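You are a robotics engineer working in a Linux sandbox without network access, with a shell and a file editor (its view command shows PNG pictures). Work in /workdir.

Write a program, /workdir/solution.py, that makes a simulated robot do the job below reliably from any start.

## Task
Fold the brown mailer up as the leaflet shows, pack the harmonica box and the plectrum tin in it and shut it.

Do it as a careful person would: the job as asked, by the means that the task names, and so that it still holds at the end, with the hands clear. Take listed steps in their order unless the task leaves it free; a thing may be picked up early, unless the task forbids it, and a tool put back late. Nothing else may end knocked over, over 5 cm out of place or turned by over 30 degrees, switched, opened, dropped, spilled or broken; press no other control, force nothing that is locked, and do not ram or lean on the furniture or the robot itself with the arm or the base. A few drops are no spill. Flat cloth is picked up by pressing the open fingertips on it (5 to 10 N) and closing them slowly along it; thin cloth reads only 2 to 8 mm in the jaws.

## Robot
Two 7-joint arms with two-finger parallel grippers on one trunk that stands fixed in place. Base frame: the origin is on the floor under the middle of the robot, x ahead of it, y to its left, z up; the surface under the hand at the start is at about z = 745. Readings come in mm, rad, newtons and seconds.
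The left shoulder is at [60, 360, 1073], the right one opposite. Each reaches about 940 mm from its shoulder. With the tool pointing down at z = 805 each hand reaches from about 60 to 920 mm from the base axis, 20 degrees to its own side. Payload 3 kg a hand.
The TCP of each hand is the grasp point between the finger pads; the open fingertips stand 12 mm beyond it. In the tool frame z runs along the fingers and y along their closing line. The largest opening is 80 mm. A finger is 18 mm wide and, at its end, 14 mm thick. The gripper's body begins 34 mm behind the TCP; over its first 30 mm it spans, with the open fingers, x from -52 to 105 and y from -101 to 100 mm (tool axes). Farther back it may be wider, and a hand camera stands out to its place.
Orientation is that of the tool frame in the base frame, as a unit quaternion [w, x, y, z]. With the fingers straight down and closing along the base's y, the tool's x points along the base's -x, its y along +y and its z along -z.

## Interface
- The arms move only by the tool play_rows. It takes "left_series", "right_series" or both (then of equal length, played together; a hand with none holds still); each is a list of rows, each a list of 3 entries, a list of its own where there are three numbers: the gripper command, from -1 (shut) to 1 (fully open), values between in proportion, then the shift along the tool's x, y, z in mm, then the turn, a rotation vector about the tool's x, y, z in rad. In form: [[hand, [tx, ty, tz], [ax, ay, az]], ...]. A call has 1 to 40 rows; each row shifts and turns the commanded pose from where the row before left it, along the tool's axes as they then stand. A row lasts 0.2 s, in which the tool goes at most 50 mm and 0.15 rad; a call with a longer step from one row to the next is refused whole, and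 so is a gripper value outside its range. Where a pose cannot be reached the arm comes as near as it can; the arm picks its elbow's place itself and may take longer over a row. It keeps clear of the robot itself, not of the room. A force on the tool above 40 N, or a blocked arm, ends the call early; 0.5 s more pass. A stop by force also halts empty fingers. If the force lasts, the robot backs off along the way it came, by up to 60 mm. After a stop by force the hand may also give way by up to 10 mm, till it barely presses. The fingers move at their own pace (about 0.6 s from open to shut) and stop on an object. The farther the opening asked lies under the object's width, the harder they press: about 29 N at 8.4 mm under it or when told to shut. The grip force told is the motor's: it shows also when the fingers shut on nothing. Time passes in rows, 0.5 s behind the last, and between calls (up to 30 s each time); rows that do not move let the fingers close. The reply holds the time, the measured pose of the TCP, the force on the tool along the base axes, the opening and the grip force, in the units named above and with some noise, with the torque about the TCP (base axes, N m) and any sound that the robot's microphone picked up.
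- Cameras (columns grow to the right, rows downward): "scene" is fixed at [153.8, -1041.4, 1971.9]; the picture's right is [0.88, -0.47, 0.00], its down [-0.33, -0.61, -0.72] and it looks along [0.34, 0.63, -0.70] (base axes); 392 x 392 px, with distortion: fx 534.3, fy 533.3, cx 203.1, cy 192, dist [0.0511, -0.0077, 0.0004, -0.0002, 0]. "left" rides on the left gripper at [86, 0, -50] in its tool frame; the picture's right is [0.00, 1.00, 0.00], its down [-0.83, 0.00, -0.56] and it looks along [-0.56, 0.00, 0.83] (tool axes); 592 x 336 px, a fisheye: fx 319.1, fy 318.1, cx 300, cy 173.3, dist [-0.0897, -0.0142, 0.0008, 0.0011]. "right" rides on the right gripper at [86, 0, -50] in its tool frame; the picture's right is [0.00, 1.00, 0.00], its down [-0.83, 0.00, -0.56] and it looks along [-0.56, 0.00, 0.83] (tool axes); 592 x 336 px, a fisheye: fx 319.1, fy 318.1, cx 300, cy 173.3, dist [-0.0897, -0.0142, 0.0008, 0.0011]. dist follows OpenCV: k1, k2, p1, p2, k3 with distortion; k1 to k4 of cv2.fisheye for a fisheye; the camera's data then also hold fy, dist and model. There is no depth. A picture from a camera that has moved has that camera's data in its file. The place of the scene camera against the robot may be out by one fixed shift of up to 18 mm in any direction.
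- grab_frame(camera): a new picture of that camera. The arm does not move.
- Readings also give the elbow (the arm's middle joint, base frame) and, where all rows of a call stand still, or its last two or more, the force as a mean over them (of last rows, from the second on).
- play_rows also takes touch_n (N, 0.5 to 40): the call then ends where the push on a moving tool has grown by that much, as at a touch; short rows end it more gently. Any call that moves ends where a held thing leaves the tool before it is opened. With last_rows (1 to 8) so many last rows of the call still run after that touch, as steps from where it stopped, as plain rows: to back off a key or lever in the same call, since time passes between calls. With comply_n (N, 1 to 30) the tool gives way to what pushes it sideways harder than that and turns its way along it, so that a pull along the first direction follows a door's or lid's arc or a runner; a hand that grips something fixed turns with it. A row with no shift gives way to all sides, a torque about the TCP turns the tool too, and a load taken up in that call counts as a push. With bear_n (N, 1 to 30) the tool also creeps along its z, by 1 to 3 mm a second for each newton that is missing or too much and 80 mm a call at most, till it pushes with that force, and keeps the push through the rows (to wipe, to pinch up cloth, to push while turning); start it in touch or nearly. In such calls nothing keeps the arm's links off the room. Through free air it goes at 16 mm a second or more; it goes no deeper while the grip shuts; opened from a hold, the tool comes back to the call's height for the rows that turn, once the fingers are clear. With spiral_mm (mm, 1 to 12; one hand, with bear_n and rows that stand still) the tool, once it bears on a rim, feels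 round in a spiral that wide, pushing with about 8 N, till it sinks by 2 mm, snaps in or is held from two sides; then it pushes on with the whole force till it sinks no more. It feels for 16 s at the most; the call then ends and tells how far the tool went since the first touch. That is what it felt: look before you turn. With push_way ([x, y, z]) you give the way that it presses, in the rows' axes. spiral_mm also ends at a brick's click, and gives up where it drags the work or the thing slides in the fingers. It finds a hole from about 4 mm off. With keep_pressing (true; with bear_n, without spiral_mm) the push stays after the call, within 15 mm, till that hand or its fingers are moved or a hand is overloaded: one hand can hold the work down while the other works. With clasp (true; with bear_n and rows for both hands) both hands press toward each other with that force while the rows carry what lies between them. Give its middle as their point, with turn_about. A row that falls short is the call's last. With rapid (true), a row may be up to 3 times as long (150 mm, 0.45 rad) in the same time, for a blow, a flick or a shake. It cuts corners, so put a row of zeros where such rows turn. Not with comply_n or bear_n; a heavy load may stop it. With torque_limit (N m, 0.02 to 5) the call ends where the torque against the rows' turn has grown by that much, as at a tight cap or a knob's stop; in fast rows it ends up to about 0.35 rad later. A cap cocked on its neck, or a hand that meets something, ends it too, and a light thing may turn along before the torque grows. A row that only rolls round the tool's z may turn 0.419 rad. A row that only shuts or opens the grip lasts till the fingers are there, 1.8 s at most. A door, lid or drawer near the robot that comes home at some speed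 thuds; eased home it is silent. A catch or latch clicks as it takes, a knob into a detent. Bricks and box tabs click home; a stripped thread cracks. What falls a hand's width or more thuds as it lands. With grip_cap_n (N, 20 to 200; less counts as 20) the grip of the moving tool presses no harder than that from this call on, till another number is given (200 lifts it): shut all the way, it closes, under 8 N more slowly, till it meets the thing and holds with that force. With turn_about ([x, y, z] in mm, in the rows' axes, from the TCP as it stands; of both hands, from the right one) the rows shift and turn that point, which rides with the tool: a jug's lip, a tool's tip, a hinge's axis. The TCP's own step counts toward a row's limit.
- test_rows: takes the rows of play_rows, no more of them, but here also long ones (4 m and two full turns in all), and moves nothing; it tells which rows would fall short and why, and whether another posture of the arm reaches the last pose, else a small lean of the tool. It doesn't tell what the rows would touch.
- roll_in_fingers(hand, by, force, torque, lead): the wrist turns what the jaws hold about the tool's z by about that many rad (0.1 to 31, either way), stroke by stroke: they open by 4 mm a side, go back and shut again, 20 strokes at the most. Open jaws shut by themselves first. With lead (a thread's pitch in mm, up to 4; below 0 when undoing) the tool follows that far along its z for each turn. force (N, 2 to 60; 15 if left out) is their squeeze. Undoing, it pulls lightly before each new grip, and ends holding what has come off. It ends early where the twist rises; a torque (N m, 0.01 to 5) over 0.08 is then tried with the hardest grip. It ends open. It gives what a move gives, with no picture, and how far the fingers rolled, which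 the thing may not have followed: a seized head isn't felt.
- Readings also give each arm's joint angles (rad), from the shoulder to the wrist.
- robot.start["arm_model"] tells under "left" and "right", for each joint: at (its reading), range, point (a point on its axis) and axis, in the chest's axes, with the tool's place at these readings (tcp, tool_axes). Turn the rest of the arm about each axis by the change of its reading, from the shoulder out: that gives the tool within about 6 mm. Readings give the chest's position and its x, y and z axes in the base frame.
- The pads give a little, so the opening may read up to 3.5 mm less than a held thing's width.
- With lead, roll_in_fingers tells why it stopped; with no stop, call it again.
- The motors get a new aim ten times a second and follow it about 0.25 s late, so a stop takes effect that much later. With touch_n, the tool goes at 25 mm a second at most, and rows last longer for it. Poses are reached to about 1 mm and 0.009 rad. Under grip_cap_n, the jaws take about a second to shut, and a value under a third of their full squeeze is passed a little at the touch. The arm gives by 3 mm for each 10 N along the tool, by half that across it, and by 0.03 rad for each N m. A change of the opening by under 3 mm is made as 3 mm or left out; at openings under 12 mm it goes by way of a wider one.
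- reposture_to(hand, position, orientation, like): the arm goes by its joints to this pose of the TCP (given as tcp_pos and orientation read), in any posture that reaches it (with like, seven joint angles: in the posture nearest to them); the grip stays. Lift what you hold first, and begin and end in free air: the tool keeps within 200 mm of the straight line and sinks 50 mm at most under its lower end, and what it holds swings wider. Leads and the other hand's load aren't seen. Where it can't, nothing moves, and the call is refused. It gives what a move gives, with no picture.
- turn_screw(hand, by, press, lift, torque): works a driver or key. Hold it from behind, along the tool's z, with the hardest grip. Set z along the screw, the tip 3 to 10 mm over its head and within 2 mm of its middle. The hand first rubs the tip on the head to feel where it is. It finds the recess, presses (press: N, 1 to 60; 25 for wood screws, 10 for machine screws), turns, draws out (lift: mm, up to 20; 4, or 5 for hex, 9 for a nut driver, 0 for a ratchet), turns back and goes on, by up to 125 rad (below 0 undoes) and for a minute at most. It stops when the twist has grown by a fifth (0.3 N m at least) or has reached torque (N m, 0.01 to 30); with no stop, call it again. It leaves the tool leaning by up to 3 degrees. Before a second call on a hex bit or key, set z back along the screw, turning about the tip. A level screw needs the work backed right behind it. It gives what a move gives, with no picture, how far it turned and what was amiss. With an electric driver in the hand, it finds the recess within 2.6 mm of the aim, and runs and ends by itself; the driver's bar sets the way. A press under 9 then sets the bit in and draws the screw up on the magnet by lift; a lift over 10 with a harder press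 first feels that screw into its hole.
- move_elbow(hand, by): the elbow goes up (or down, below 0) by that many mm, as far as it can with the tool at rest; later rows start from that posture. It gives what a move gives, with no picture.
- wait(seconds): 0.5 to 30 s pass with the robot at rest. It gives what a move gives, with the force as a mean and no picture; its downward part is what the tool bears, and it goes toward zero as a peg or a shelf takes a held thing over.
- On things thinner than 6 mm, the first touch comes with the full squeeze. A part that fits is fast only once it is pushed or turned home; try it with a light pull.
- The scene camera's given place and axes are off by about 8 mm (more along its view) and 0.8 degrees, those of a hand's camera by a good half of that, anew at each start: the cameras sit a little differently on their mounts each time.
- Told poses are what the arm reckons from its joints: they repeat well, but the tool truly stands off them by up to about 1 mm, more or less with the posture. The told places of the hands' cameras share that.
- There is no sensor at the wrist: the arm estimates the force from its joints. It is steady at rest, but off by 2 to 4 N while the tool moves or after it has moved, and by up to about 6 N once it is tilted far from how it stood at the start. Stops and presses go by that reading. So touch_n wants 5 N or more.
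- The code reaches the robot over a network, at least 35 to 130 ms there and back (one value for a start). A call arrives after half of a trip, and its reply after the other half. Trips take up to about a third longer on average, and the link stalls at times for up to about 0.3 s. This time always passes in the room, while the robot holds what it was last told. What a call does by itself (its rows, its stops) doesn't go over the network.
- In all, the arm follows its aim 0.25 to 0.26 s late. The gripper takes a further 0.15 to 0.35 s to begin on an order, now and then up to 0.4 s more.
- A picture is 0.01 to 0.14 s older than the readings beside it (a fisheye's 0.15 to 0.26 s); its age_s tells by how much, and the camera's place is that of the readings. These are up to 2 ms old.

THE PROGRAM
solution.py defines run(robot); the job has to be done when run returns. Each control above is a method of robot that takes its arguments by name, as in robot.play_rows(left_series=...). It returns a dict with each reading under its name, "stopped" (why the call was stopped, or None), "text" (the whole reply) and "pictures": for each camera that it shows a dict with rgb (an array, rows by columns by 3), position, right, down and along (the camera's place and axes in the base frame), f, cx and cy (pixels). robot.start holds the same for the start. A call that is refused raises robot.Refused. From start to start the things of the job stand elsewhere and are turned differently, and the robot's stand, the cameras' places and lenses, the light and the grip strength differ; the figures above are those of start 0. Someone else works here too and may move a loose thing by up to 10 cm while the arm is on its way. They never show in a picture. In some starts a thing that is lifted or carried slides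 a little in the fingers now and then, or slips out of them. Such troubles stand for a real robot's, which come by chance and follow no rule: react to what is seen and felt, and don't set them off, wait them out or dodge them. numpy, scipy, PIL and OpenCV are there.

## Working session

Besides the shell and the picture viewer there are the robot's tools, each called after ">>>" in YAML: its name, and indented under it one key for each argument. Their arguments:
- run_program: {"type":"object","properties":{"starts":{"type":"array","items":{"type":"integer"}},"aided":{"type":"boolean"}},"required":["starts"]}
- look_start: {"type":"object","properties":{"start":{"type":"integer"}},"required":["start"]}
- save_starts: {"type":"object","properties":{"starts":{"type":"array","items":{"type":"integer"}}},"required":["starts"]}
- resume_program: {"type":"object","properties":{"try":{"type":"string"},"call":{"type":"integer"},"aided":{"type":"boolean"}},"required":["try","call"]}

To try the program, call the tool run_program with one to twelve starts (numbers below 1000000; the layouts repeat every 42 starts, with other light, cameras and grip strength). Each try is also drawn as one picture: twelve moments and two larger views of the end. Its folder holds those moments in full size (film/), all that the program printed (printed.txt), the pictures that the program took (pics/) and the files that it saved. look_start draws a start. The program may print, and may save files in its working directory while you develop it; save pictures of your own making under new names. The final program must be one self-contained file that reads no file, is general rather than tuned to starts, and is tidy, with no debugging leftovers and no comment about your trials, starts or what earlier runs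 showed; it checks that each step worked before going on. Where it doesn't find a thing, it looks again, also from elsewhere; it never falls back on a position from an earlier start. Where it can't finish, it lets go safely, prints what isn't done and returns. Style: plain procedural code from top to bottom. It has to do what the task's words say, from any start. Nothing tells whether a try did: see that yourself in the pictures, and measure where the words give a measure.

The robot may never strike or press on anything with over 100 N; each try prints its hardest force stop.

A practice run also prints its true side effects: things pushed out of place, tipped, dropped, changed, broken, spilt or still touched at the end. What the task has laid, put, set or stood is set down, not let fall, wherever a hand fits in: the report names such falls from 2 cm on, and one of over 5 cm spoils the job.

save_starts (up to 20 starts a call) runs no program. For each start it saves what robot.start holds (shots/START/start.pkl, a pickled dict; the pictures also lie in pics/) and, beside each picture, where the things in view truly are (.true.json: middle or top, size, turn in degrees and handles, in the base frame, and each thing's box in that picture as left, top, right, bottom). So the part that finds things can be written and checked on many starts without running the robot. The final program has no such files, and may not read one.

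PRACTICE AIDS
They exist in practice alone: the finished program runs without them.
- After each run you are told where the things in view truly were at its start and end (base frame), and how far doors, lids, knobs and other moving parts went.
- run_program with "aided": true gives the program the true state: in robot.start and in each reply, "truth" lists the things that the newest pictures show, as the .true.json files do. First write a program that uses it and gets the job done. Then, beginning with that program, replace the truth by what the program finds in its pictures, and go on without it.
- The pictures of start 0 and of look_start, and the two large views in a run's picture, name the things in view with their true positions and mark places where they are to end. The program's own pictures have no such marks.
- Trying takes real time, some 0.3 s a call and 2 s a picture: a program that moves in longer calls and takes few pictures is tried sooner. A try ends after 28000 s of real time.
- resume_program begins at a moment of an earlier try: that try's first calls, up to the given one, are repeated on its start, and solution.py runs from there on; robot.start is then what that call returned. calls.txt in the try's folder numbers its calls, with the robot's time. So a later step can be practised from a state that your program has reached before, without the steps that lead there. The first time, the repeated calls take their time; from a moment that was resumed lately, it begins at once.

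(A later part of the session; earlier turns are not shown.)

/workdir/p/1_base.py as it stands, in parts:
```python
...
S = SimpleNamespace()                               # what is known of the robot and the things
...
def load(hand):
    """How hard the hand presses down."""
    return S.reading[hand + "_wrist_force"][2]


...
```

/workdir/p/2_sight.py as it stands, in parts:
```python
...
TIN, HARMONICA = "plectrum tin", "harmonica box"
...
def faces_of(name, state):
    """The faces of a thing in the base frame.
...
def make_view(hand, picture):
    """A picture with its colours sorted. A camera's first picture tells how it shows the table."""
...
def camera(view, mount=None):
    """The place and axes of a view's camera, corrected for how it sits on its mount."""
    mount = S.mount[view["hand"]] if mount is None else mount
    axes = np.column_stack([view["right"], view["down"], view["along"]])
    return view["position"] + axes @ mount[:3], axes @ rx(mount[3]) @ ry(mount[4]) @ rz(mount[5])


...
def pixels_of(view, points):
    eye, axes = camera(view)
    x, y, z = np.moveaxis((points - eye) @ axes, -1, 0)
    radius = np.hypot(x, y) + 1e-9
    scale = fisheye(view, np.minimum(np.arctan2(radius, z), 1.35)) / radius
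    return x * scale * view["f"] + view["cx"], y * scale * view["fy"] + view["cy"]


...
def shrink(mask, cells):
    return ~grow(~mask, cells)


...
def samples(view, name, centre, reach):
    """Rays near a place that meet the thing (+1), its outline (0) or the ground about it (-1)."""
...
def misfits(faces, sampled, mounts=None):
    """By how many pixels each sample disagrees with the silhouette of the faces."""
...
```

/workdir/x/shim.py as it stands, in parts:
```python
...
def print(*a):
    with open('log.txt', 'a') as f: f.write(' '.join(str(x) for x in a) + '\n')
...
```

View /workdir/runs/063_start442/film.png

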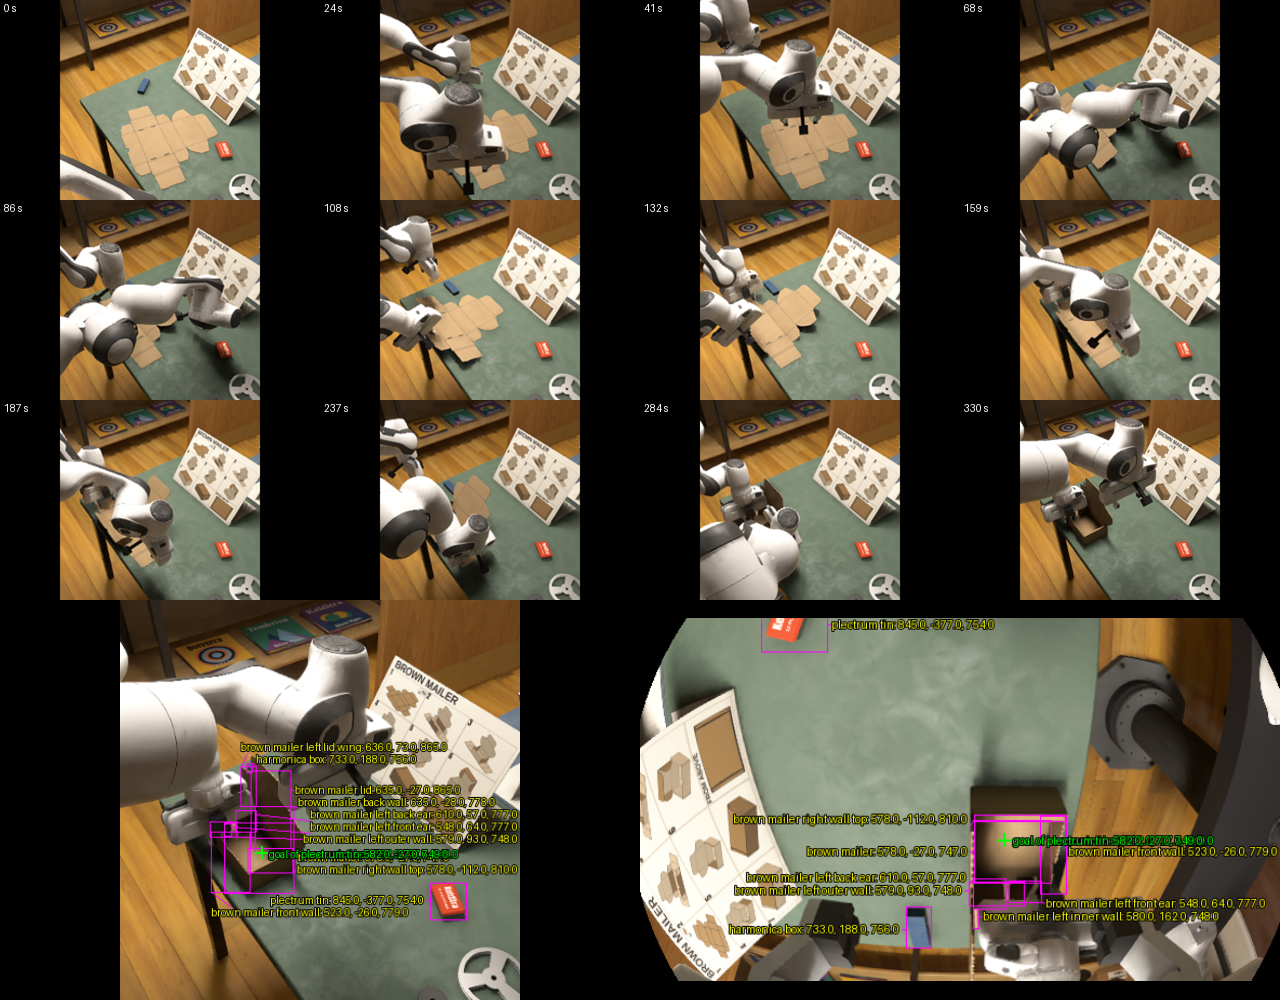

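```bash
cd /workdir && cat p/2_sight.py; ls runs/063_start442/ runs/063_start442/pics | tail -60
```

```text
# ---------------------------------------------------------------- the shapes of the things

def rectangle(x0, x1, y0, y1):
    return [(x0, y0), (x1, y0), (x1, y1), (x0, y1)]


def mailer_panels():
    """The flat blank: each panel's parent, a point and the axis of its crease, and its outline."""
    ear = [(85, 59.5), (136, 59.5), (136, 101), (112, 116), (85, 116)]
    wing = [(77, 122), (95, 127), (112, 142), (130, 168), (130, 203), (77, 222)]
    tuck = [(-72, 229.5), (72, 229.5), (72, 270), (66, 280), (56, 286), (-56, 286), (-66, 280), (-72, 270)]
    panels = {
        "floor": (None, None, None, rectangle(-88, 88, -56.5, 56.5)),
        "front": ("floor", (0, -56.5, 0), (-1, 0, 0), rectangle(-85, 85, -119, -56.5)),
        "back": ("floor", (0, 56.5, 0), (1, 0, 0), rectangle(-85, 85, 56.5, 120)),
        "lid": ("back", (0, 120, 0), (1, 0, 0), rectangle(-77, 77, 120, 229.5)),
        "tuck": ("lid", (0, 229.5, 0), (1, 0, 0), tuck),
    }
    for side, sign in (("right ", 1), ("left ", -1)):
        for name, parent, crease, outline in (
                ("front ear", "front", 85, [(x, -y) for x, y in ear]),
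                ("back ear", "back", 85, ear),
                ("wing", "lid", 77, wing),
                ("outer", "floor", 88, rectangle(88, 151.5, -58, 58)),
                ("top", side + "outer", 151.5, rectangle(151.5, 158, -53, 53)),
                ("inner", side + "top", 158, [(158, -53), (218.3, -50), (218.3, 50), (158, 53)])):
            panels[side + name] = (parent, (sign * crease, 0, 0), (0, -sign, 0),
                                   [(sign * x, y) for x, y in outline])
    return panels


def face(corners):
    """The edges of a convex face, repeated to make eight."""
    corners = np.array(corners, float)
    return np.resize(np.stack([corners, np.roll(corners, -1, 0)], 1), (8, 2, 3))


def slab(length, width, top):
    foot = rectangle(-length / 2, length / 2, -width / 2, width / 2)
    sides = [face([(*a, 0), (*b, 0), (*b, top), (*a, top)]) for a, b in zip(foot, foot[1:] + foot[:1])]
    return np.array(sides + [face([(*corner, top) for corner in foot])])


PANELS = mailer_panels()
PANEL_FACES = {name: np.array([face([(x, y, z) for x, y in panel[3]]) for z in (-1.5, 1.5)])
               for name, panel in PANELS.items()}
TIN, HARMONICA = "plectrum tin", "harmonica box"
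SIZES = {TIN: (79, 51, 19), HARMONICA: (105, 34, 22)}
ITEM_FACES = {name: slab(*size) for name, size in SIZES.items()}


def faces_of(name, state):
    """The faces of a thing in the base frame.

    The mailer's state holds the angle of each crease, an item's the height where its colour begins.
    """
    if name in SIZES:
        lowest = min(state.get("foot", 0), SIZES[name][2] - 1)
        faces = np.maximum(ITEM_FACES[name], [-np.inf, -np.inf, lowest]) + [0, 0, state.get("z", 0)]
    else:
        tipped = rx(-state.get("tip", 0))
        poses = {"floor": (tipped, [0, 56.5, 1.5] - tipped @ [0, 56.5, 0])}
        for panel, (parent, point, axis, _) in PANELS.items():
            if parent:
                axes, origin = poses[parent]
                folded = axes @ spin(axis, state.get(panel, 0))
                poses[panel] = (folded, origin + (axes - folded) @ point)
        faces = np.concatenate([PANEL_FACES[panel] @ axes.T + origin for panel, (axes, origin) in poses.items()])
    return faces @ rz(state["yaw"]).T + [state["x"], state["y"], TABLE]


# ---------------------------------------------------------------- pictures

# Colours as (log red/green, log green/blue) against the table's own, and how far they may stray.
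COLOURS = {"table": ((0, 0), 0.08), "mailer": ((0.33, 0.16), 0.10),
           TIN: ((0.98, 0.12), 0.33), HARMONICA: ((-0.11, -0.38), 0.15)}
CELL = 4
GRID = np.stack(np.meshgrid(np.arange(160, 1080, CELL), np.arange(-720, 720, CELL), indexing="ij"), -1)


def tints(rgb):
    """Each pixel's colour as log ratios, and whether it is bright enough to tell."""
    logs = np.log(cv2.GaussianBlur(rgb, (0, 0), 0.8) + 4)
    return logs[..., :2] - logs[..., 1:], logs.mean(2) > 3


def table_tint(rgb):
    """The commonest greenish colour of a picture."""
    chroma, lit = tints(rgb)
    greenish = chroma[lit & (chroma[..., 0] < 0)]
    tint = np.percentile(greenish, [30, 50], axis=0).diagonal()
    for radius in (0.15, 0.1, 0.06, 0.06):
        tint = np.median(greenish[np.linalg.norm(greenish - tint, axis=1) < radius], 0)
    return tint


def make_view(hand, picture):
    """A picture with its colours sorted. A camera's first picture tells how it shows the table."""
    rgb = picture["rgb"].astype(np.float32)
    if hand not in S.green:
        S.green[hand] = table_tint(rgb)
    ratios = np.exp(S.green[hand] + COLOURS["mailer"][0] - 0.03)
    for channel, full, most in ((1, 248, 290), (0, 235, 380)):  # where bright card fills a channel, the next one tells
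        likely = np.clip(rgb[..., channel + 1] * ratios[channel], rgb[..., channel], most)
        rgb[..., channel] = np.where(rgb[..., channel] > full, likely, rgb[..., channel])
    chroma, lit = tints(rgb)
    chroma = chroma - S.green[hand]
    masks = {name: lit & (np.linalg.norm(chroma - colour, axis=2) < radius)
             for name, (colour, radius) in COLOURS.items()}
    masks[TIN] = filled(masks[TIN]) & ~masks["table"]           # glare can whiten all of its lid but the rim
    return dict(picture, hand=hand, chroma=chroma, masks=masks)


def shoot(hand):
    return make_view(hand, S.robot.grab_frame(camera=hand)["pictures"][hand])


def camera(view, mount=None):
    """The place and axes of a view's camera, corrected for how it sits on its mount."""
    mount = S.mount[view["hand"]] if mount is None else mount
    axes = np.column_stack([view["right"], view["down"], view["along"]])
    return view["position"] + axes @ mount[:3], axes @ rx(mount[3]) @ ry(mount[4]) @ rz(mount[5])


def fisheye(view, angle):
    return angle * np.polyval([*view["dist"][3::-1], 1], angle ** 2)


def pixels_of(view, points):
    eye, axes = camera(view)
    x, y, z = np.moveaxis((points - eye) @ axes, -1, 0)
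    radius = np.hypot(x, y) + 1e-9
    scale = fisheye(view, np.minimum(np.arctan2(radius, z), 1.35)) / radius
    return x * scale * view["f"] + view["cx"], y * scale * view["fy"] + view["cy"]


def rays_of(view, pixels):
    """Unit rays through (column, row) pixels, in the camera's axes."""
    flat = (pixels - [view["cx"], view["cy"]]) / [view["f"], view["fy"]]
    radius = np.linalg.norm(flat, axis=1) + 1e-9
    angles = np.linspace(0, 1.35, 200)
    angle = np.interp(radius, fisheye(view, angles), angles)
    return np.column_stack([flat * (np.sin(angle) / radius)[:, None], np.cos(angle)])


def plan_view(views, name, height, grid=GRID):
    """The cells of a grid in which a view shows the colour at that height."""
    points = np.dstack([grid, np.full(grid.shape[:2], TABLE + height)])
    seen = np.zeros(grid.shape[:2], bool)
    for view in views:
        columns, rows = np.float32(pixels_of(view, points))
        seen |= cv2.remap(view["masks"][name].astype(np.uint8), columns, rows, cv2.INTER_NEAREST) > 0
    return seen


def grow(mask, cells):
    return cv2.dilate(mask.astype(np.uint8), cv2.getStructuringElement(cv2.MORPH_ELLIPSE, (2 * cells + 1,) * 2)) > 0


def shrink(mask, cells):
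    return ~grow(~mask, cells)


def filled(mask):
    """Each patch of a mask filled out to its convex hull."""
    hulls = np.zeros(mask.shape, np.uint8)
    for outline in cv2.findContours(grow(mask, 2).astype(np.uint8), cv2.RETR_EXTERNAL, cv2.CHAIN_APPROX_SIMPLE)[0]:
        cv2.fillConvexPoly(hulls, cv2.convexHull(outline), 1)
    return shrink(hulls > 0, 2)


def blobs(mask):
    """The connected parts of a mask, largest first."""
    count, labels, stats, _ = cv2.connectedComponentsWithStats(mask.astype(np.uint8))
    return [labels == 1 + i for i in np.argsort(-stats[1:count, cv2.CC_STAT_AREA])[:4]]


def samples(view, name, centre, reach):
    """Rays near a place that meet the thing (+1), its outline (0) or the ground about it (-1)."""
    colour = np.array(COLOURS[name][0])
    score = view["chroma"] @ colour / (colour @ colour) - 0.55
    thing = shrink(view["masks"][name], 1)
    ground = shrink(view["masks"]["table"] | view["masks"]["mailer"] & (name in SIZES), 1)
    border = grow(thing, 4) & grow(ground, 4)
    outline = []
    for down, right in ((0, 1), (1, 0)):
        after = np.roll(score, (-down, -right), (0, 1))
        rows, columns = np.nonzero(border & (score * after < 0))
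        part = score[rows, columns] / (score - after)[rows, columns]
        outline.append(np.column_stack([columns + right * part, rows + down * part]))
    eye, axes = camera(view)
    toward = (np.array([*centre, TABLE + 10]) - eye) @ axes
    groups = []
    for pixels, most in ((np.argwhere(thing)[:, ::-1], 150), (np.vstack(outline), 450), (np.argwhere(ground)[:, ::-1], 300)):
        rays = rays_of(view, pixels)
        rays = rays[np.linalg.norm(np.cross(rays, toward), axis=1) < reach]
        groups.append(np.random.default_rng(0).permutation(rays)[:most])
    return view, np.vstack(groups), np.repeat([1, 0, -1], [len(rays) for rays in groups])


def misfits(faces, sampled, mounts=None):
    """By how many pixels each sample disagrees with the silhouette of the faces."""
    errors = []
    for view, rays, labels in sampled:
        eye, axes = camera(view, mounts[view["hand"]] if mounts else None)
        edges = (faces - eye) @ axes
        normals = np.cross(edges[:, :, 0], edges[:, :, 1])
        inward = np.where(np.sum(normals[:, 0] * edges.mean((1, 2)), 1) < 0, -1, 1)
        normals *= inward[:, None, None] / np.linalg.norm(normals, axis=2, keepdims=True)
        outside = -(normals @ rays.T).min(1).max(0) * view["f"]
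        errors.append(np.where(labels == 0, outside, np.maximum(labels * outside, 0)))
    return np.concatenate(errors)


def badness(errors, scale):
    return np.mean(errors ** 2 / (errors ** 2 + scale ** 2))


def solve(errors_at, start, spread, scales):
    """Robust least squares from coarse to fine, drawn toward the start by its spread."""
    values, prior = start.copy(), np.diag(1 / spread ** 2)
    for scale in scales:
        errors = errors_at(values)
        slopes = np.array([errors_at(values + step) - errors for step in 0.05 * np.eye(len(values))]) / 0.05
        weighted = slopes / (2 * scale * (1 + (errors / scale) ** 2)) ** 2
        values -= np.linalg.solve(weighted @ slopes.T + prior, weighted @ errors + prior @ (values - start))
    return values


def fit(name, guess, spread, sampled, coarse=15):
    """The state near a guess that suits the samples best, and the share of its outline that they miss."""
    def errors_at(values):
        return misfits(faces_of(name, {**guess, **dict(zip(spread, values))}), sampled)

    values = solve(errors_at, np.array([guess.get(key, 0) for key in spread], float),
                   np.array(list(spread.values()), float), np.geomspace(coarse, 1.2, 12))
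    errors, labels = errors_at(values), np.concatenate([labels for _, _, labels in sampled])
    wrong = np.sum(np.abs(errors[labels >= 0]) > 3) + np.sum(errors[labels < 0] > 3)
    return {**guess, **dict(zip(spread, values))}, wrong / max(np.sum(labels >= 0), 1) + (np.sum(labels == 0) < 25)


def best_fit(name, guesses, spread, sampled):
    """Fit from the likeliest of many guesses."""
    ranked = sorted(guesses, key=lambda guess: badness(misfits(faces_of(name, guess), sampled), 12))
    return min((fit(name, guess, spread, sampled) for guess in ranked[:6]), key=lambda result: result[1])


def find_item(name, views, z=0):
    """The state of the tin or the harmonica box, or None if the views do not show it."""
    length, width, height = SIZES[name]
    found = []
    for blob in blobs(shrink(grow(plan_view(views, name, z + height) & S.top, 6), 7)):
        x, y = GRID[blob].mean(0)
        if 0.15 < blob.sum() * CELL ** 2 / (length * width) < 2.5:
            guesses = [dict(x=x, y=y, z=z, yaw=yaw, foot=12) for yaw in range(0, 180, 30)]
            sampled = [samples(view, name, (x, y), 85) for view in views]
            found.append(best_fit(name, guesses, dict(x=30, y=30, yaw=30, foot=5), sampled))
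    state, missed = min(found, key=lambda result: result[1], default=(None, 1))
    return state if missed < 0.4 else None


def find_blank(views, most_missed=0.25):
    """The state of the flat blank, or None if the views do not show it."""
    for blob in blobs(shrink(plan_view(views, "mailer", 3), 2))[:1]:
        middle = GRID[blob].mean(0)
        guesses = []
        for yaw in range(-180, 180, 10):
            x, y = middle - rz(yaw)[:2, 1] * 55
            guesses.append(dict(x=x, y=y, yaw=yaw))
        sampled = [samples(view, "mailer", middle, 270) for view in views]
        state, missed = best_fit("mailer", guesses, dict(x=40, y=40, yaw=15), sampled)
        if missed < most_missed:
            return state
    return None


def calibrate(views, blank):
    """Work out how each camera sits on its hand from views of the blank taken from different sides."""
    sampled = [samples(view, "mailer", (blank["x"], blank["y"]), 300) for view in views]

    def errors_at(values):
        return misfits(faces_of("mailer", dict(zip(("x", "y", "yaw"), values))), sampled,
                       dict(left=values[3:9], right=values[9:]))

    values = solve(errors_at, np.r_[blank["x"], blank["y"], blank["yaw"], np.zeros(12)],
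                   np.r_[20, 20, 5, [4, 4, 4, 0.5, 0.5, 0.5] * 2], np.geomspace(10, 0.8, 14))
    S.mount = dict(left=values[3:9], right=values[9:])
    return dict(zip(("x", "y", "yaw"), values))


def track(views, changed):
    """Bring the mailer's state up to date. `changed` gives the range of each angle that is in doubt."""
    spread = {**dict.fromkeys(list(PANELS)[1:], 4), **dict.fromkeys(changed, 12), "x": 8, "y": 8, "yaw": 3}
    sampled = [samples(view, "mailer", (S.mailer["x"], S.mailer["y"]), 330) for view in views]

    def refined(state):
        for coarse in (8, 3):
            for key, (low, high) in changed.items():
                options = [{**state, key: angle} for angle in np.arange(low, high + 1, 5.0)]
                state = min(options, key=lambda option: badness(misfits(faces_of("mailer", option), sampled), 6)
                            + 4e-5 * abs(option[key] - S.mailer.get(key, 0)))
            state, missed = fit("mailer", state, spread, sampled, coarse)
        return state, missed

    state, missed = refined(S.mailer)
    if missed > 0.2:
        shifts = range(-100, 101, 25)
        guesses = [{**S.mailer, "x": S.mailer["x"] + x, "y": S.mailer["y"] + y, "yaw": S.mailer["yaw"] + yaw}
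                   for x in shifts for y in shifts for yaw in (-15, 0, 15)]
        moved, _ = best_fit("mailer", guesses, dict(x=30, y=30, yaw=15), sampled)
        state, missed = min((state, missed), refined(moved), key=lambda result: result[1])
    if missed < 0.3:
        S.mailer = state
    return missed < 0.3

calls.txt
film
film.png
log.txt
pics
printed.txt
rec.pkl
solution.py
states.pkl
views.pkl

runs/063_start442/pics:
000_left.json
000_left.png
000_right.json
000_right.png
000_scene.json
000_scene.png
002_left.json
002_left.png
003_right.json
003_right.png
006_left.json
006_left.png
007_right.json
007_right.png
011_left.json
011_left.png
027_left.json
027_left.png
028_right.json
028_right.png
039_left.json
039_left.png
040_right.json
040_right.png
056_left.json
056_left.png
057_right.json
057_right.png
082_right.json
082_right.png
090_right.json
090_right.png
098_right.json
098_right.png
106_right.json
106_right.png
119_left.json
119_left.png
126_left.json
126_left.png
139_right.json
139_right.png
167_right.json
167_right.png
169_right.json
169_right.png
171_right.json
171_right.png
```

```bash
cd /workdir && cat x/shim.py; cat /tmp/fb.py; ls; ls x
```

```text
# ================================================================ DEV SHIM
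import pickle, re, base64, zlib, traceback, time
np.set_printoptions(suppress=True, precision=1, linewidth=200)
D = SimpleNamespace(T={}, calls=0, views=[], old={}, states={}, rec=[], depth=0, fresh=set())
def print(*a):
    with open('log.txt', 'a') as f: f.write(' '.join(str(x) for x in a) + '\n')
LONG = {'front': 'front wall', 'back': 'back wall', 'lid': 'lid', 'tuck': 'tuck flap'}
SHORT = {'front': 'F', 'back': 'B', 'lid': 'L', 'tuck': 'T'}
for _s in HANDS:
    for _a, _b, _c in (('front ear', 'front ear', 'fe'), ('back ear', 'back ear', 'be'), ('wing', 'lid wing', 'w'), ('outer', 'outer wall', 'o'), ('top', 'wall top', 't'), ('inner', 'inner wall', 'i')):
        LONG[_s + ' ' + _a] = _s + ' ' + _b; SHORT[_s + ' ' + _a] = _s[0] + _c
def d_truth(r):
    for t in r.get('truth') or []: D.T[t['name'].replace('brown mailer ', '')] = t
    D.fresh = {t['name'].replace('brown mailer ', '') for t in r.get('truth') or []} or D.fresh
def d_state(name='brown mailer'):
    if name not in D.T: return None
    t = D.T[name]; s = dict(x=t['centre'][0], y=t['centre'][1], yaw=t['yaw'])
    if name == 'brown mailer':
        s.update({k: D.T[v]['now'] for k, v in LONG.items() if v in D.T}, tip=t['tilt'] if t['tilt'] > 8 else 0)
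        if s['tip']: s['x'], s['y'] = placed(s, (0, -56.5 * (1 - cos_sin(s['tip'])[0])))
    return s
def d_diff(s, t, per=360):
    if s is None or t is None: return 'None'
    e = rz(t['yaw'])[:2, :2].T @ [s['x'] - t['x'], s['y'] - t['y']]
    return '%.1f,%.1f,%.1f' % (*e, wrap(s['yaw'] - t['yaw'], per))
def d_status(tag):
    s = '%d %.0fs %s%s' % (D.calls, S.reading['time_s'], '  ' * D.depth, tag)
    for h in HANDS:
        F = S.axes.T @ S.reading[h + '_wrist_force']; e = S.axes.T @ (measured(h)['tcp'] - S.aimed[h]['tcp']); w = opening(h); bits = ''
        if np.linalg.norm(F) > 6: bits += ' F%d,%d,%d' % tuple(np.round(F))
        if np.linalg.norm(e) > 3: bits += ' e%d,%d,%d' % tuple(np.round(e))
        if abs(w - S.jaw[h]) > 1.5: bits += ' w%.1f' % w
        if bits: s += ' |' + h[0] + bits
    t = d_state()
    if t:
        ch = ['%s=%.0f' % (SHORT[k], t[k]) for k in SHORT if k in t and abs(t[k] - D.old.get(k, 0)) > 2.5]
        for k in SHORT:
            if k in t and abs(t[k] - D.old.get(k, 0)) > 2.5: D.old[k] = t[k]
        if ch: s += ' > ' + ' '.join(ch)
        m = D.T['brown mailer']; c = S.axes.T @ (np.array(m['centre']) - S.origin) - [0, 0, 1]; dy = wrap(m['yaw'] - S.yaw)
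        if hasattr(S, 'place') and (np.abs(c).max() > 2.5 or abs(dy) > 1.5 or m['tilt'] > 2): s += ' M%d,%d,%d y%d t%d' % (*np.round(c), dy, m['tilt'])
    return s
class DRobot:
    def __init__(s, robot): s.r = robot; s.start = robot.start; s.Refused = robot.Refused; d_truth(robot.start)
    def __getattr__(s, name):
        def call(**k):
            D.calls += 1; r = getattr(s.r, name)(**k); d_truth(r)
            if name != 'grab_frame':
                extra = [re.sub(r'out of reach, approached as far as the arm can|the arm would|\(1 is at the shoulder.*?\)|\(the readings are.*', '', l)[:110] for l in r['text'].split('\n') if l and not l.startswith(('left_', 'right_', 'chest', 'time_s', 'left joints', 'right joints', 'stops so far'))]
                if extra: print('   !! call', D.calls, extra)
            return r
        return call
def d_wrap(name, after=None, quiet=False):
    f = globals()[name]
    def g(*a, **k):
        D.depth += not quiet
        try: out = f(*a, **k)
        finally: D.depth -= not quiet
        if after: out = after(out, *a, **k)
        if not quiet: print(d_status(name + ('-' if S.side < 0 else '') + (' ' + a[0][:4] if a and isinstance(a[0], str) else '')))
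        return out
    globals()[name] = g
def d_shot(view, hand):
    D.views.append(dict(call=D.calls, hand=hand, pic={k: v for k, v in view.items() if k not in ('chroma', 'masks')}, truth=dict(D.T), fresh=set(D.fresh), belief=dict(getattr(S, 'mailer', {})), items=dict(S.items), mount=dict(S.mount), green=dict(S.green), side=S.side))
    return view
def d_track(ok, views, changed):
    t = d_state(); D.views[-1]['changed'] = changed; D.views[-1]['n'] = len(views)
    if t:
        off = ['%s %.0f/%.0f' % (SHORT.get(k, k), S.mailer.get(k, 0), t[k]) for k in list(SHORT) + ['tip'] if k in t and (k in changed or abs(S.mailer.get(k, 0) - t[k]) > 7) and (k == 'tip' or LONG[k] in D.fresh)]
        print('      seen', 'ok' if ok else 'LOST', '%.2f' % D.missed, d_diff(S.mailer, t), '; '.join(off))
        if USE_TRUTH:
            if not ok or max(abs(float(v)) for v in d_diff(S.mailer, t).split(',')) > 3.5: S.mailer.update(x=t['x'], y=t['y'], yaw=t['yaw'])
            S.mailer.update({k: v for k, v in t.items() if k in LONG and LONG[k] in D.fresh and abs(S.mailer.get(k, 0) - v) > 7}); return True
    else: print('      seen', ok, '%.2f' % D.missed, {SHORT.get(k, k): round(v) for k, v in S.mailer.items() if k in changed or k in ('x', 'y', 'yaw')})
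    return ok
def d_item(s, name, views, z=0):
    if len(views) == 1 or s is None: print('      item', name[:4], d_diff(s, d_state(name), 180), 'true', D.T.get(name, {}).get('centre'), D.T.get(name, {}).get('tilt'))
    return s
def d_blank(s, views, *a):
    print('      blank', s and np.round(list(s.values())), d_diff(s, d_state())); return s
def d_move(ok, *a, **k):
    if VERBOSE and any(f.name in VERBOSE for f in traceback.extract_stack()[-5:]): print(d_status('.'))
    D.rec.append(dict(call=D.calls, T=dict(D.T), r={k: v for k, v in S.reading.items() if k.startswith(('left', 'right', 'time'))}))
    return ok
def d_tab(tag):
    h = worker(); m = D.T['brown mailer']; Q = rz(m['yaw']); p = measured(h); tip = Q.T @ (p['tcp'] + 12 * p['axes'][:, 2] - [*m['centre'][:2], 745])
    o, t, i = [D.T[h + ' ' + k]['now'] for k in ('outer wall', 'wall top', 'inner wall')]
    A = np.radians([o, o + t, o + t + i]); L = np.array([63.5, 6.5, 64.2])
    print('   %d %-12s' % (D.calls, tag), 'z %.1f Fz %.0f' % (tip[2], S.reading[h + '_wrist_force'][2]), 'w', opening(h), 'gf %.0f' % S.reading[h + '_gripper_force'], 'o %.0f t %.0f i %.0f tab %.1f,%.1f' % (o, t, i, 88 + L @ np.cos(A), 1.5 + L @ np.sin(A)), 'B %.0f' % D.T['back wall']['now'])
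_press_wall = press_wall
def press_wall(*stages):
    for st in stages:
        _press_wall(st)
        if D.T and st[0] < 22: d_tab(str(st))
_flatten_top = flatten_top
def flatten_top(*a):
    _flatten_top(*a)
    if D.T: d_tab('flat')
def d_survey(out):
    print('      edge %.0f place' % S.edge, [int(v) for v in S.place.values()], d_diff(S.mailer, d_state())); return out
def d_push(out, start, end, corners):
    print('      push to', np.round(list(end.values())), corners); return out
def d_fit(out, *a):
    D.missed = out[1]; return out
d_wrap('fit', d_fit, True); d_wrap('shoot', d_shot, True); d_wrap('track', d_track, True); d_wrap('find_item', d_item, True); d_wrap('find_blank', d_blank, True); d_wrap('move', d_move, True)
_move = move
def move(work=None, hold=None, speed=200, rest=0, **k):
    if isinstance(work, list) and not hold and traceback.extract_stack()[-2].name in VERBOSE and len(work) > 5:
        return all([_move(work[i:i + 2], None, speed, 0, **k) for i in range(0, len(work), 2)])
    return _move(work, hold, speed, rest, **k)
d_wrap('survey', d_survey); d_wrap('push_blank', d_push, True)
for _n in ('pick park carry start_back_wall fold_front_wall fold_back_wall fold_back_ear fold_front_ear hold_flap hold_leaning_front hold_upright_front straighten_walls '
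           'raise_side_wall roll_inner_wall latch_inner_wall fold_wing let_go_of_front hold_top fold_tuck shut_lid back_off seek leave_card').split(): d_wrap(_n)
def run(robot):
    begin(DRobot(robot)); first = 0
    if RESUME:
        st = pickle.loads(zlib.decompress(base64.b64decode(RESUME))); first = st.pop('step'); D.calls = st.pop('calls'); D.T = {**st.pop('T'), **D.T}; vars(S).update(st)
    try:
        for i, (step, what) in enumerate(STEPS):
            if i < first: continue
            D.states[i] = dict({k: v for k, v in vars(S).items() if k not in ('robot', 'reading')}, step=i, calls=D.calls, T=dict(D.T)); D.states[i] = pickle.loads(pickle.dumps(D.states[i]))
            if i >= LAST: break
            print('#### step', i, step.__name__, 'from call', D.calls); globals()[step.__name__]()
        else:
            print('DONE')
            if D.T: S.robot.grab_frame(camera='scene'); D.old = {}; print(d_status('end'), [np.round(S.axes.T @ (np.array(D.T[k]['centre']) - S.origin)) for k in SIZES if k in D.T])
    except (RuntimeError, robot.Refused) as trouble:
        print(d_status('FAILED %s' % trouble)); print(' < '.join('%s:%d' % (f.name, f.lineno) for f in traceback.extract_tb(trouble.__traceback__)[::-1] if f.name != 'g'))
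    except Exception:
        print('CRASH', traceback.format_exc())
    finally:
        pickle.dump(D.views, open('views.pkl', 'wb')); pickle.dump(D.states, open('states.pkl', 'wb')); pickle.dump(D.rec, open('rec.pkl', 'wb'))
def d_adopt(call, frame=None, jaw=None):
    D.calls = call; S.aimed = {h: measured(h) for h in HANDS}; S.jaw = {h: opening(h) for h in HANDS}; S.jaw.update(jaw or {})
    S.robot.grab_frame(camera='scene'); S.mailer = d_state(); set_frame(*(frame or (S.mailer['x'], S.mailer['y'], S.mailer['yaw'])))
    for k in SIZES: S.items[k] = d_state(k) or S.items[k]
def d_rel(tag, panel='front wall', h='right'):
    S.robot.grab_frame(camera=h); m = measured(h); t = D.T[panel]
    print(d_status(tag), 'w%.1f' % opening(h), m['axes'].T @ (np.array(t['centre']) - m['tcp']), t['now'])
"""fb.py gain runs...: offline survey + later blank looks"""
import sys,pickle,glob,numpy as np,cv2
from multiprocessing import Pool
src=''.join(open(f).read() for f in sorted(glob.glob('/workdir/p/[0-9]_*.py'))); exec(src)
cv2.setNumThreads(1); gain=float(sys.argv[1]); _bf=best_fit; M=[0]
def best_fit(*a):
    o=_bf(*a); M[0]=o[1]; return o
def diff(s,t,per=360):
    if not s: return 'None(%.2f)'%M[0]
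    e=rz(t['yaw'])[:2,:2].T@[s['x']-t['centre'][0],s['y']-t['centre'][1]]; return '%.0f,%.0f,%.0f(%.2f)'%(*e,wrap(s['yaw']-t['yaw'],per),M[0])
def one(d):
    V=pickle.load(open(d+'/views.pkl','rb')); S.green={}; S.mount=dict.fromkeys(HANDS,np.zeros(6)); S.top=np.ones(GRID.shape[:2],bool)
    mv=lambda v:make_view(v['hand'],dict(v['pic'],rgb=np.clip(v['pic']['rgb']*gain,0,255).astype(np.uint8)))
    views=[mv(v) for v in V[:4]]; T=V[3]['truth']; b=find_blank(views); s=d[-3:]+' '+diff(b,T['brown mailer'])
    if not b: return s
    S.mailer=calibrate(views,b); s+=' cal '+diff(S.mailer,T['brown mailer'])
    green=plan_view(views,'table',0); S.top=cover([GRID[green&blobs(shrink(green|footprint('mailer'),1))[0]]])
    for n in SIZES: s+=' '+n[0]+' '+diff(find_item(n,views),T[n],180)
    k=0
    for a,b in zip(V[4:],V[5:]):
        if b['call']==a['call']+1 and a['hand']!=b['hand'] and b['truth'].get('back wall',{}).get('now',0)<3 and k<3:
            s+=' | '+diff(find_blank([mv(a),mv(b)]),b['truth']['brown mailer']); k+=1
    return s
D=sorted(sum([glob.glob('/workdir/runs/%s*'%a) for a in sys.argv[2:]],[]))
with Pool(4) as p: print('\n'.join(p.map(one,D)))
__pycache__
an
dev.py
dry.py
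gd.py
geo.py
go
hp.py
kin.py
layouts.pkl
leaflets.pkl
lg
mk
oris.pkl
p
p_058
p_061
p_bak_051
pics
post.py
post2.py
rc
runs
shots
solution.py
srch.py
srch2.py
srch3.py
start0
sweep.py
t1.py
tables.pkl
v
vt.py
x
b.py
e.py
e1.py
e2.py
e3.py
e4.py
e5.py
l.py
lib0.py
lib1.py
reg.py
run.py
s1.py
s2.py
s3.py
shim.py
survey.py
v.py
vi.py
```

```bash
cd /workdir && cat > /tmp/vm.py <<'EOF'
"""vm.py RUN idx... : show pictures + masks + model"""
import sys,pickle,glob,numpy as np,cv2
src=''.join(open(f).read() for f in sorted(glob.glob('/workdir/p/[0-9]_*.py'))); exec(src)
V=pickle.load(open('/workdir/runs/%s/views.pkl'%sys.argv[1],'rb'))
rows=[]
for i in sys.argv[2:]:
    v=V[int(i)]; S.green=dict(v['green']); S.mount=v['mount']
    view=make_view(v['hand'],v['pic']); rgb=v['pic']['rgb'].copy()
    m=np.zeros_like(rgb); m[view['masks']['table']]=(0,120,0); m[view['masks']['mailer']]=(200,140,60); m[view['masks'][TIN]]=(255,0,0); m[view['masks'][HARMONICA]]=(0,0,255)
    F=faces_of('mailer',v['belief'])
    for f in F[::2]:
        for a,b in f:
            x,y=pixels_of(view,np.linspace(a,b,6)); cv2.polylines(m,[np.int32(np.c_[x,y])],False,(255,255,255),1)
    _,rays,lab=sm=samples(view,'mailer',(v['belief']['x'],v['belief']['y']),330)
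    e=misfits(F,[sm]); eye,ax=camera(view); x,y=pixels_of(view,eye+rays@ax.T*100)
    for X,Y,E,L in zip(x,y,e,lab):
        bad=abs(E)>3
        if bad or L==0: cv2.circle(m,(int(X),int(Y)),1 if not bad else 2,(255,0,255) if bad else (255,255,0),-1)
    print(i,v['call'],[(l,int((lab==l).sum()),int((np.abs(e[lab==l])>3).sum())) for l in (1,0,-1)])
    rows.append(np.hstack([np.uint8(255*(rgb/255.)**0.6),m]))
cv2.imwrite('/tmp/vm.png',np.vstack(rows)[...,::-1])
EOF
python3 /tmp/vm.py 063_start442 -3 -2 -1
```

```text
-3 133 [(1, 150, 47), (0, 43, 41), (-1, 300, 0)]
-2 135 [(1, 150, 50), (0, 93, 81), (-1, 300, 0)]
-1 137 [(1, 150, 32), (0, 162, 47), (-1, 300, 0)]
```

View /tmp/vm.png

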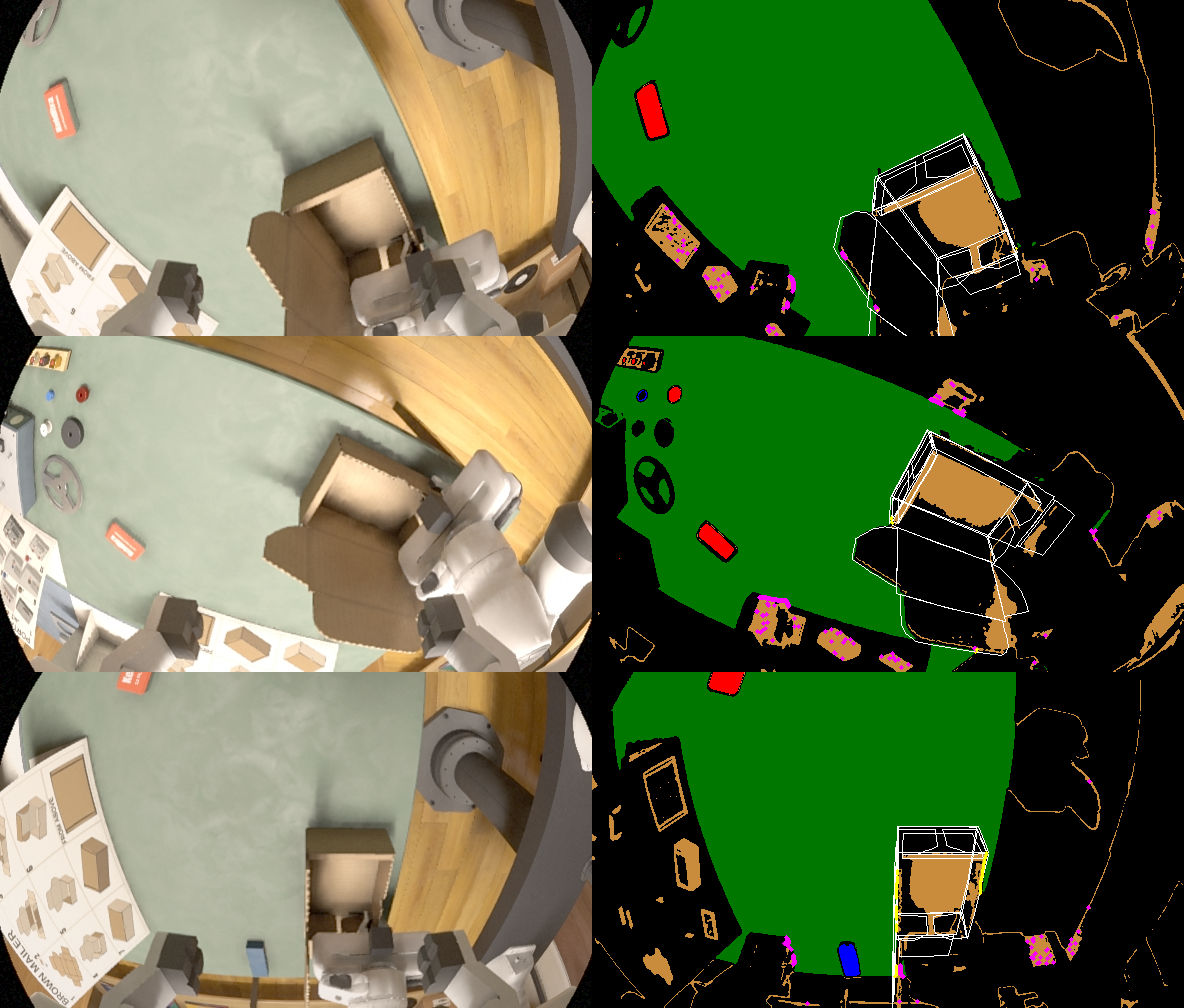

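```bash
cd /workdir && cat > /tmp/cs.py <<'EOF'
import sys,pickle,glob,numpy as np,cv2
from multiprocessing import Pool
src=''.join(open(f).read() for f in sorted(glob.glob('/workdir/p/[0-9]_*.py'))); exec(src)
cv2.setNumThreads(1); np.set_printoptions(precision=2,suppress=True)
def one(d):
    try: V=pickle.load(open(d+'/views.pkl','rb'))
    except Exception: return None
    C=[];Wd=[];Tb=[]
    for i,v in enumerate(V):
        if 'changed' not in v or i+1>=len(V): continue
        b=V[i+1]['belief']
        if b.get('back',0)<45: continue
        S.green=dict(v['green']); S.mount=v['mount']; view=make_view(v['hand'],v['pic']); rgb=v['pic']['rgb']
        m=np.zeros(rgb.shape[:2],np.uint8)
        for f in faces_of('mailer',b):
            x,y=pixels_of(view,np.concatenate([np.linspace(a,c,6) for a,c in f])); cv2.fillPoly(m,[np.int32(np.c_[x,y])],1)
        m=shrink(m>0,4); ch=view['chroma']; L=np.log(rgb.astype(float)+4).mean(2)
        sel=m&(ch[...,0]>0.27); C.append(np.c_[ch[sel],L[sel]][::5])
        g=np.stack(np.meshgrid(np.arange(150,260,4),np.arange(-500,-300,4),indexing='ij'),-1)
        x,y=pixels_of(view,np.dstack([g,np.full(g.shape[:2],745)])); ok=(x>5)&(x<585)&(y>5)&(y<330); x=x[ok].astype(int); y=y[ok].astype(int)
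        w=np.c_[ch[y,x],L[y,x]]; Wd.append(w[(w[:,0]>0.3)&(w[:,1]>0.3)])
    if not C: return None
    C=np.vstack(C); Wd=np.vstack(Wd)
    s=d[-12:]+' g%s'%np.round(S.green['right'],2)
    for lo,hi in ((2.6,3.3),(3.3,3.8),(3.8,4.4),(4.4,6)):
        q=C[(C[:,2]>lo)&(C[:,2]<hi)]
        s+=' |%2d%% %.2f %.2f'%(100*len(q)/len(C),*np.median(q[:,:2],0)) if len(q)>30 else ' |             '
    s+=' wood %.2f %.2f'%tuple(np.median(Wd[:,:2],0)) if len(Wd) else ''
    return s,C,Wd
D=sorted(glob.glob('/workdir/runs/06[0-3]*'))
with Pool(4) as p: R=[r for r in p.map(one,D) if r]
seen=set()
for r in R:
    if r[0][9:12] not in seen: print(r[0]); seen.add(r[0][9:12])
pickle.dump(R,open('/tmp/cs.pkl','wb'))
img=np.zeros((600,600,3))
for k,c in ((1,0),(2,1)):
    A=np.vstack([r[k] for r in R]); A=A[A[:,2]>2.8]; H,_,_=np.histogram2d(A[:,1],A[:,0],bins=600,range=[[-0.2,1],[-0.2,1]]); H=cv2.GaussianBlur(H,(0,0),2); img[...,c]=np.log1p(H)/np.log1p(H.max())*255
img=img.astype(np.uint8)
for t in np.arange(0,1,0.2): k=int((t+0.2)*500); img[k,:,2]=255; img[:,k,2]=255
cv2.circle(img,(int(0.53*500),int(0.36*500)),50,(255,255,255),1)
cv2.imwrite('/tmp/cs.png',img[...,::-1])
EOF
python3 /tmp/cs.py
```

```text
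062_start423 g[-0.14  0.21] |              | 1% 0.37 0.22 |11% 0.40 0.29 |87% 0.32 0.16 wood 0.45 0.56
062_start432 g[-0.13  0.15] | 1% 0.51 0.47 | 5% 0.43 0.32 |28% 0.39 0.26 |63% 0.32 0.16 wood 0.45 0.52
062_start433 g[-0.05  0.2 ] | 2% 0.46 0.38 |10% 0.41 0.34 |33% 0.36 0.24 |53% 0.34 0.18 wood 0.43 0.54
062_start439 g[-0.09  0.15] | 1% 0.51 0.45 | 5% 0.43 0.34 |39% 0.39 0.26 |53% 0.34 0.16 wood 0.47 0.55
062_start440 g[-0.17  0.11] | 0% 0.49 0.38 | 2% 0.45 0.35 |29% 0.40 0.32 |67% 0.31 0.15 wood 0.45 0.58
062_start441 g[-0.13  0.14] | 0% 0.52 0.45 | 3% 0.43 0.34 |30% 0.37 0.24 |64% 0.32 0.16 wood 0.42 0.51
062_start443 g[-0.15  0.14] | 1% 0.52 0.47 | 3% 0.44 0.35 |24% 0.40 0.29 |70% 0.32 0.17 wood 0.41 0.52
062_start444 g[-0.14  0.14] | 1% 0.52 0.46 | 4% 0.42 0.32 |36% 0.38 0.26 |57% 0.34 0.17 wood 0.46 0.57
062_start445 g[-0.1   0.19] | 0% 0.43 0.32 | 7% 0.40 0.34 |28% 0.39 0.26 |63% 0.32 0.17 wood 0.44 0.49
062_start446 g[-0.18  0.07] | 0% 0.47 0.38 | 3% 0.44 0.33 |31% 0.37 0.31 |64% 0.31 0.15 wood 0.47 0.58
062_start461 g[-0.1   0.13] | 1% 0.45 0.34 | 3% 0.42 0.31 |33% 0.35 0.24 |60% 0.31 0.15 wood 0.46 0.56
063_start442 g[-0.04  0.2 ] |              | 1% 0.36 0.27 |30% 0.38 0.33 |67% 0.29 0.15 wood 0.45 0.65
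063_start447 g[-0.15  0.14] | 0% 0.47 0.38 | 4% 0.43 0.31 |48% 0.38 0.25 |46% 0.32 0.16 wood 0.44 0.49
063_start449 g[-0.17  0.15] | 1% 0.52 0.47 |14% 0.43 0.37 |47% 0.36 0.24 |36% 0.32 0.16 wood 0.44 0.56
063_start450 g[-0.15  0.16] | 2% 0.50 0.45 |41% 0.39 0.37 |18% 0.42 0.31 |37% 0.32 0.15 wood 0.49 0.64
063_start451 g[-0.11  0.17] | 1% 0.48 0.42 | 5% 0.43 0.32 |54% 0.36 0.23 |38% 0.33 0.17 wood 0.43 0.53
063_start452 g[-0.13  0.16] | 0% 0.51 0.49 | 2% 0.45 0.36 |40% 0.41 0.27 |56% 0.33 0.17 wood 0.44 0.50
063_start453 g[-0.36 -0.01] | 0% 0.49 0.42 | 5% 0.41 0.29 |18% 0.40 0.23 |74% 0.41 0.26 wood 0.40 0.51
063_start454 g[-0.14  0.15] | 0% 0.49 0.46 | 5% 0.42 0.32 |37% 0.39 0.27 |55% 0.32 0.17 wood 0.42 0.51
```

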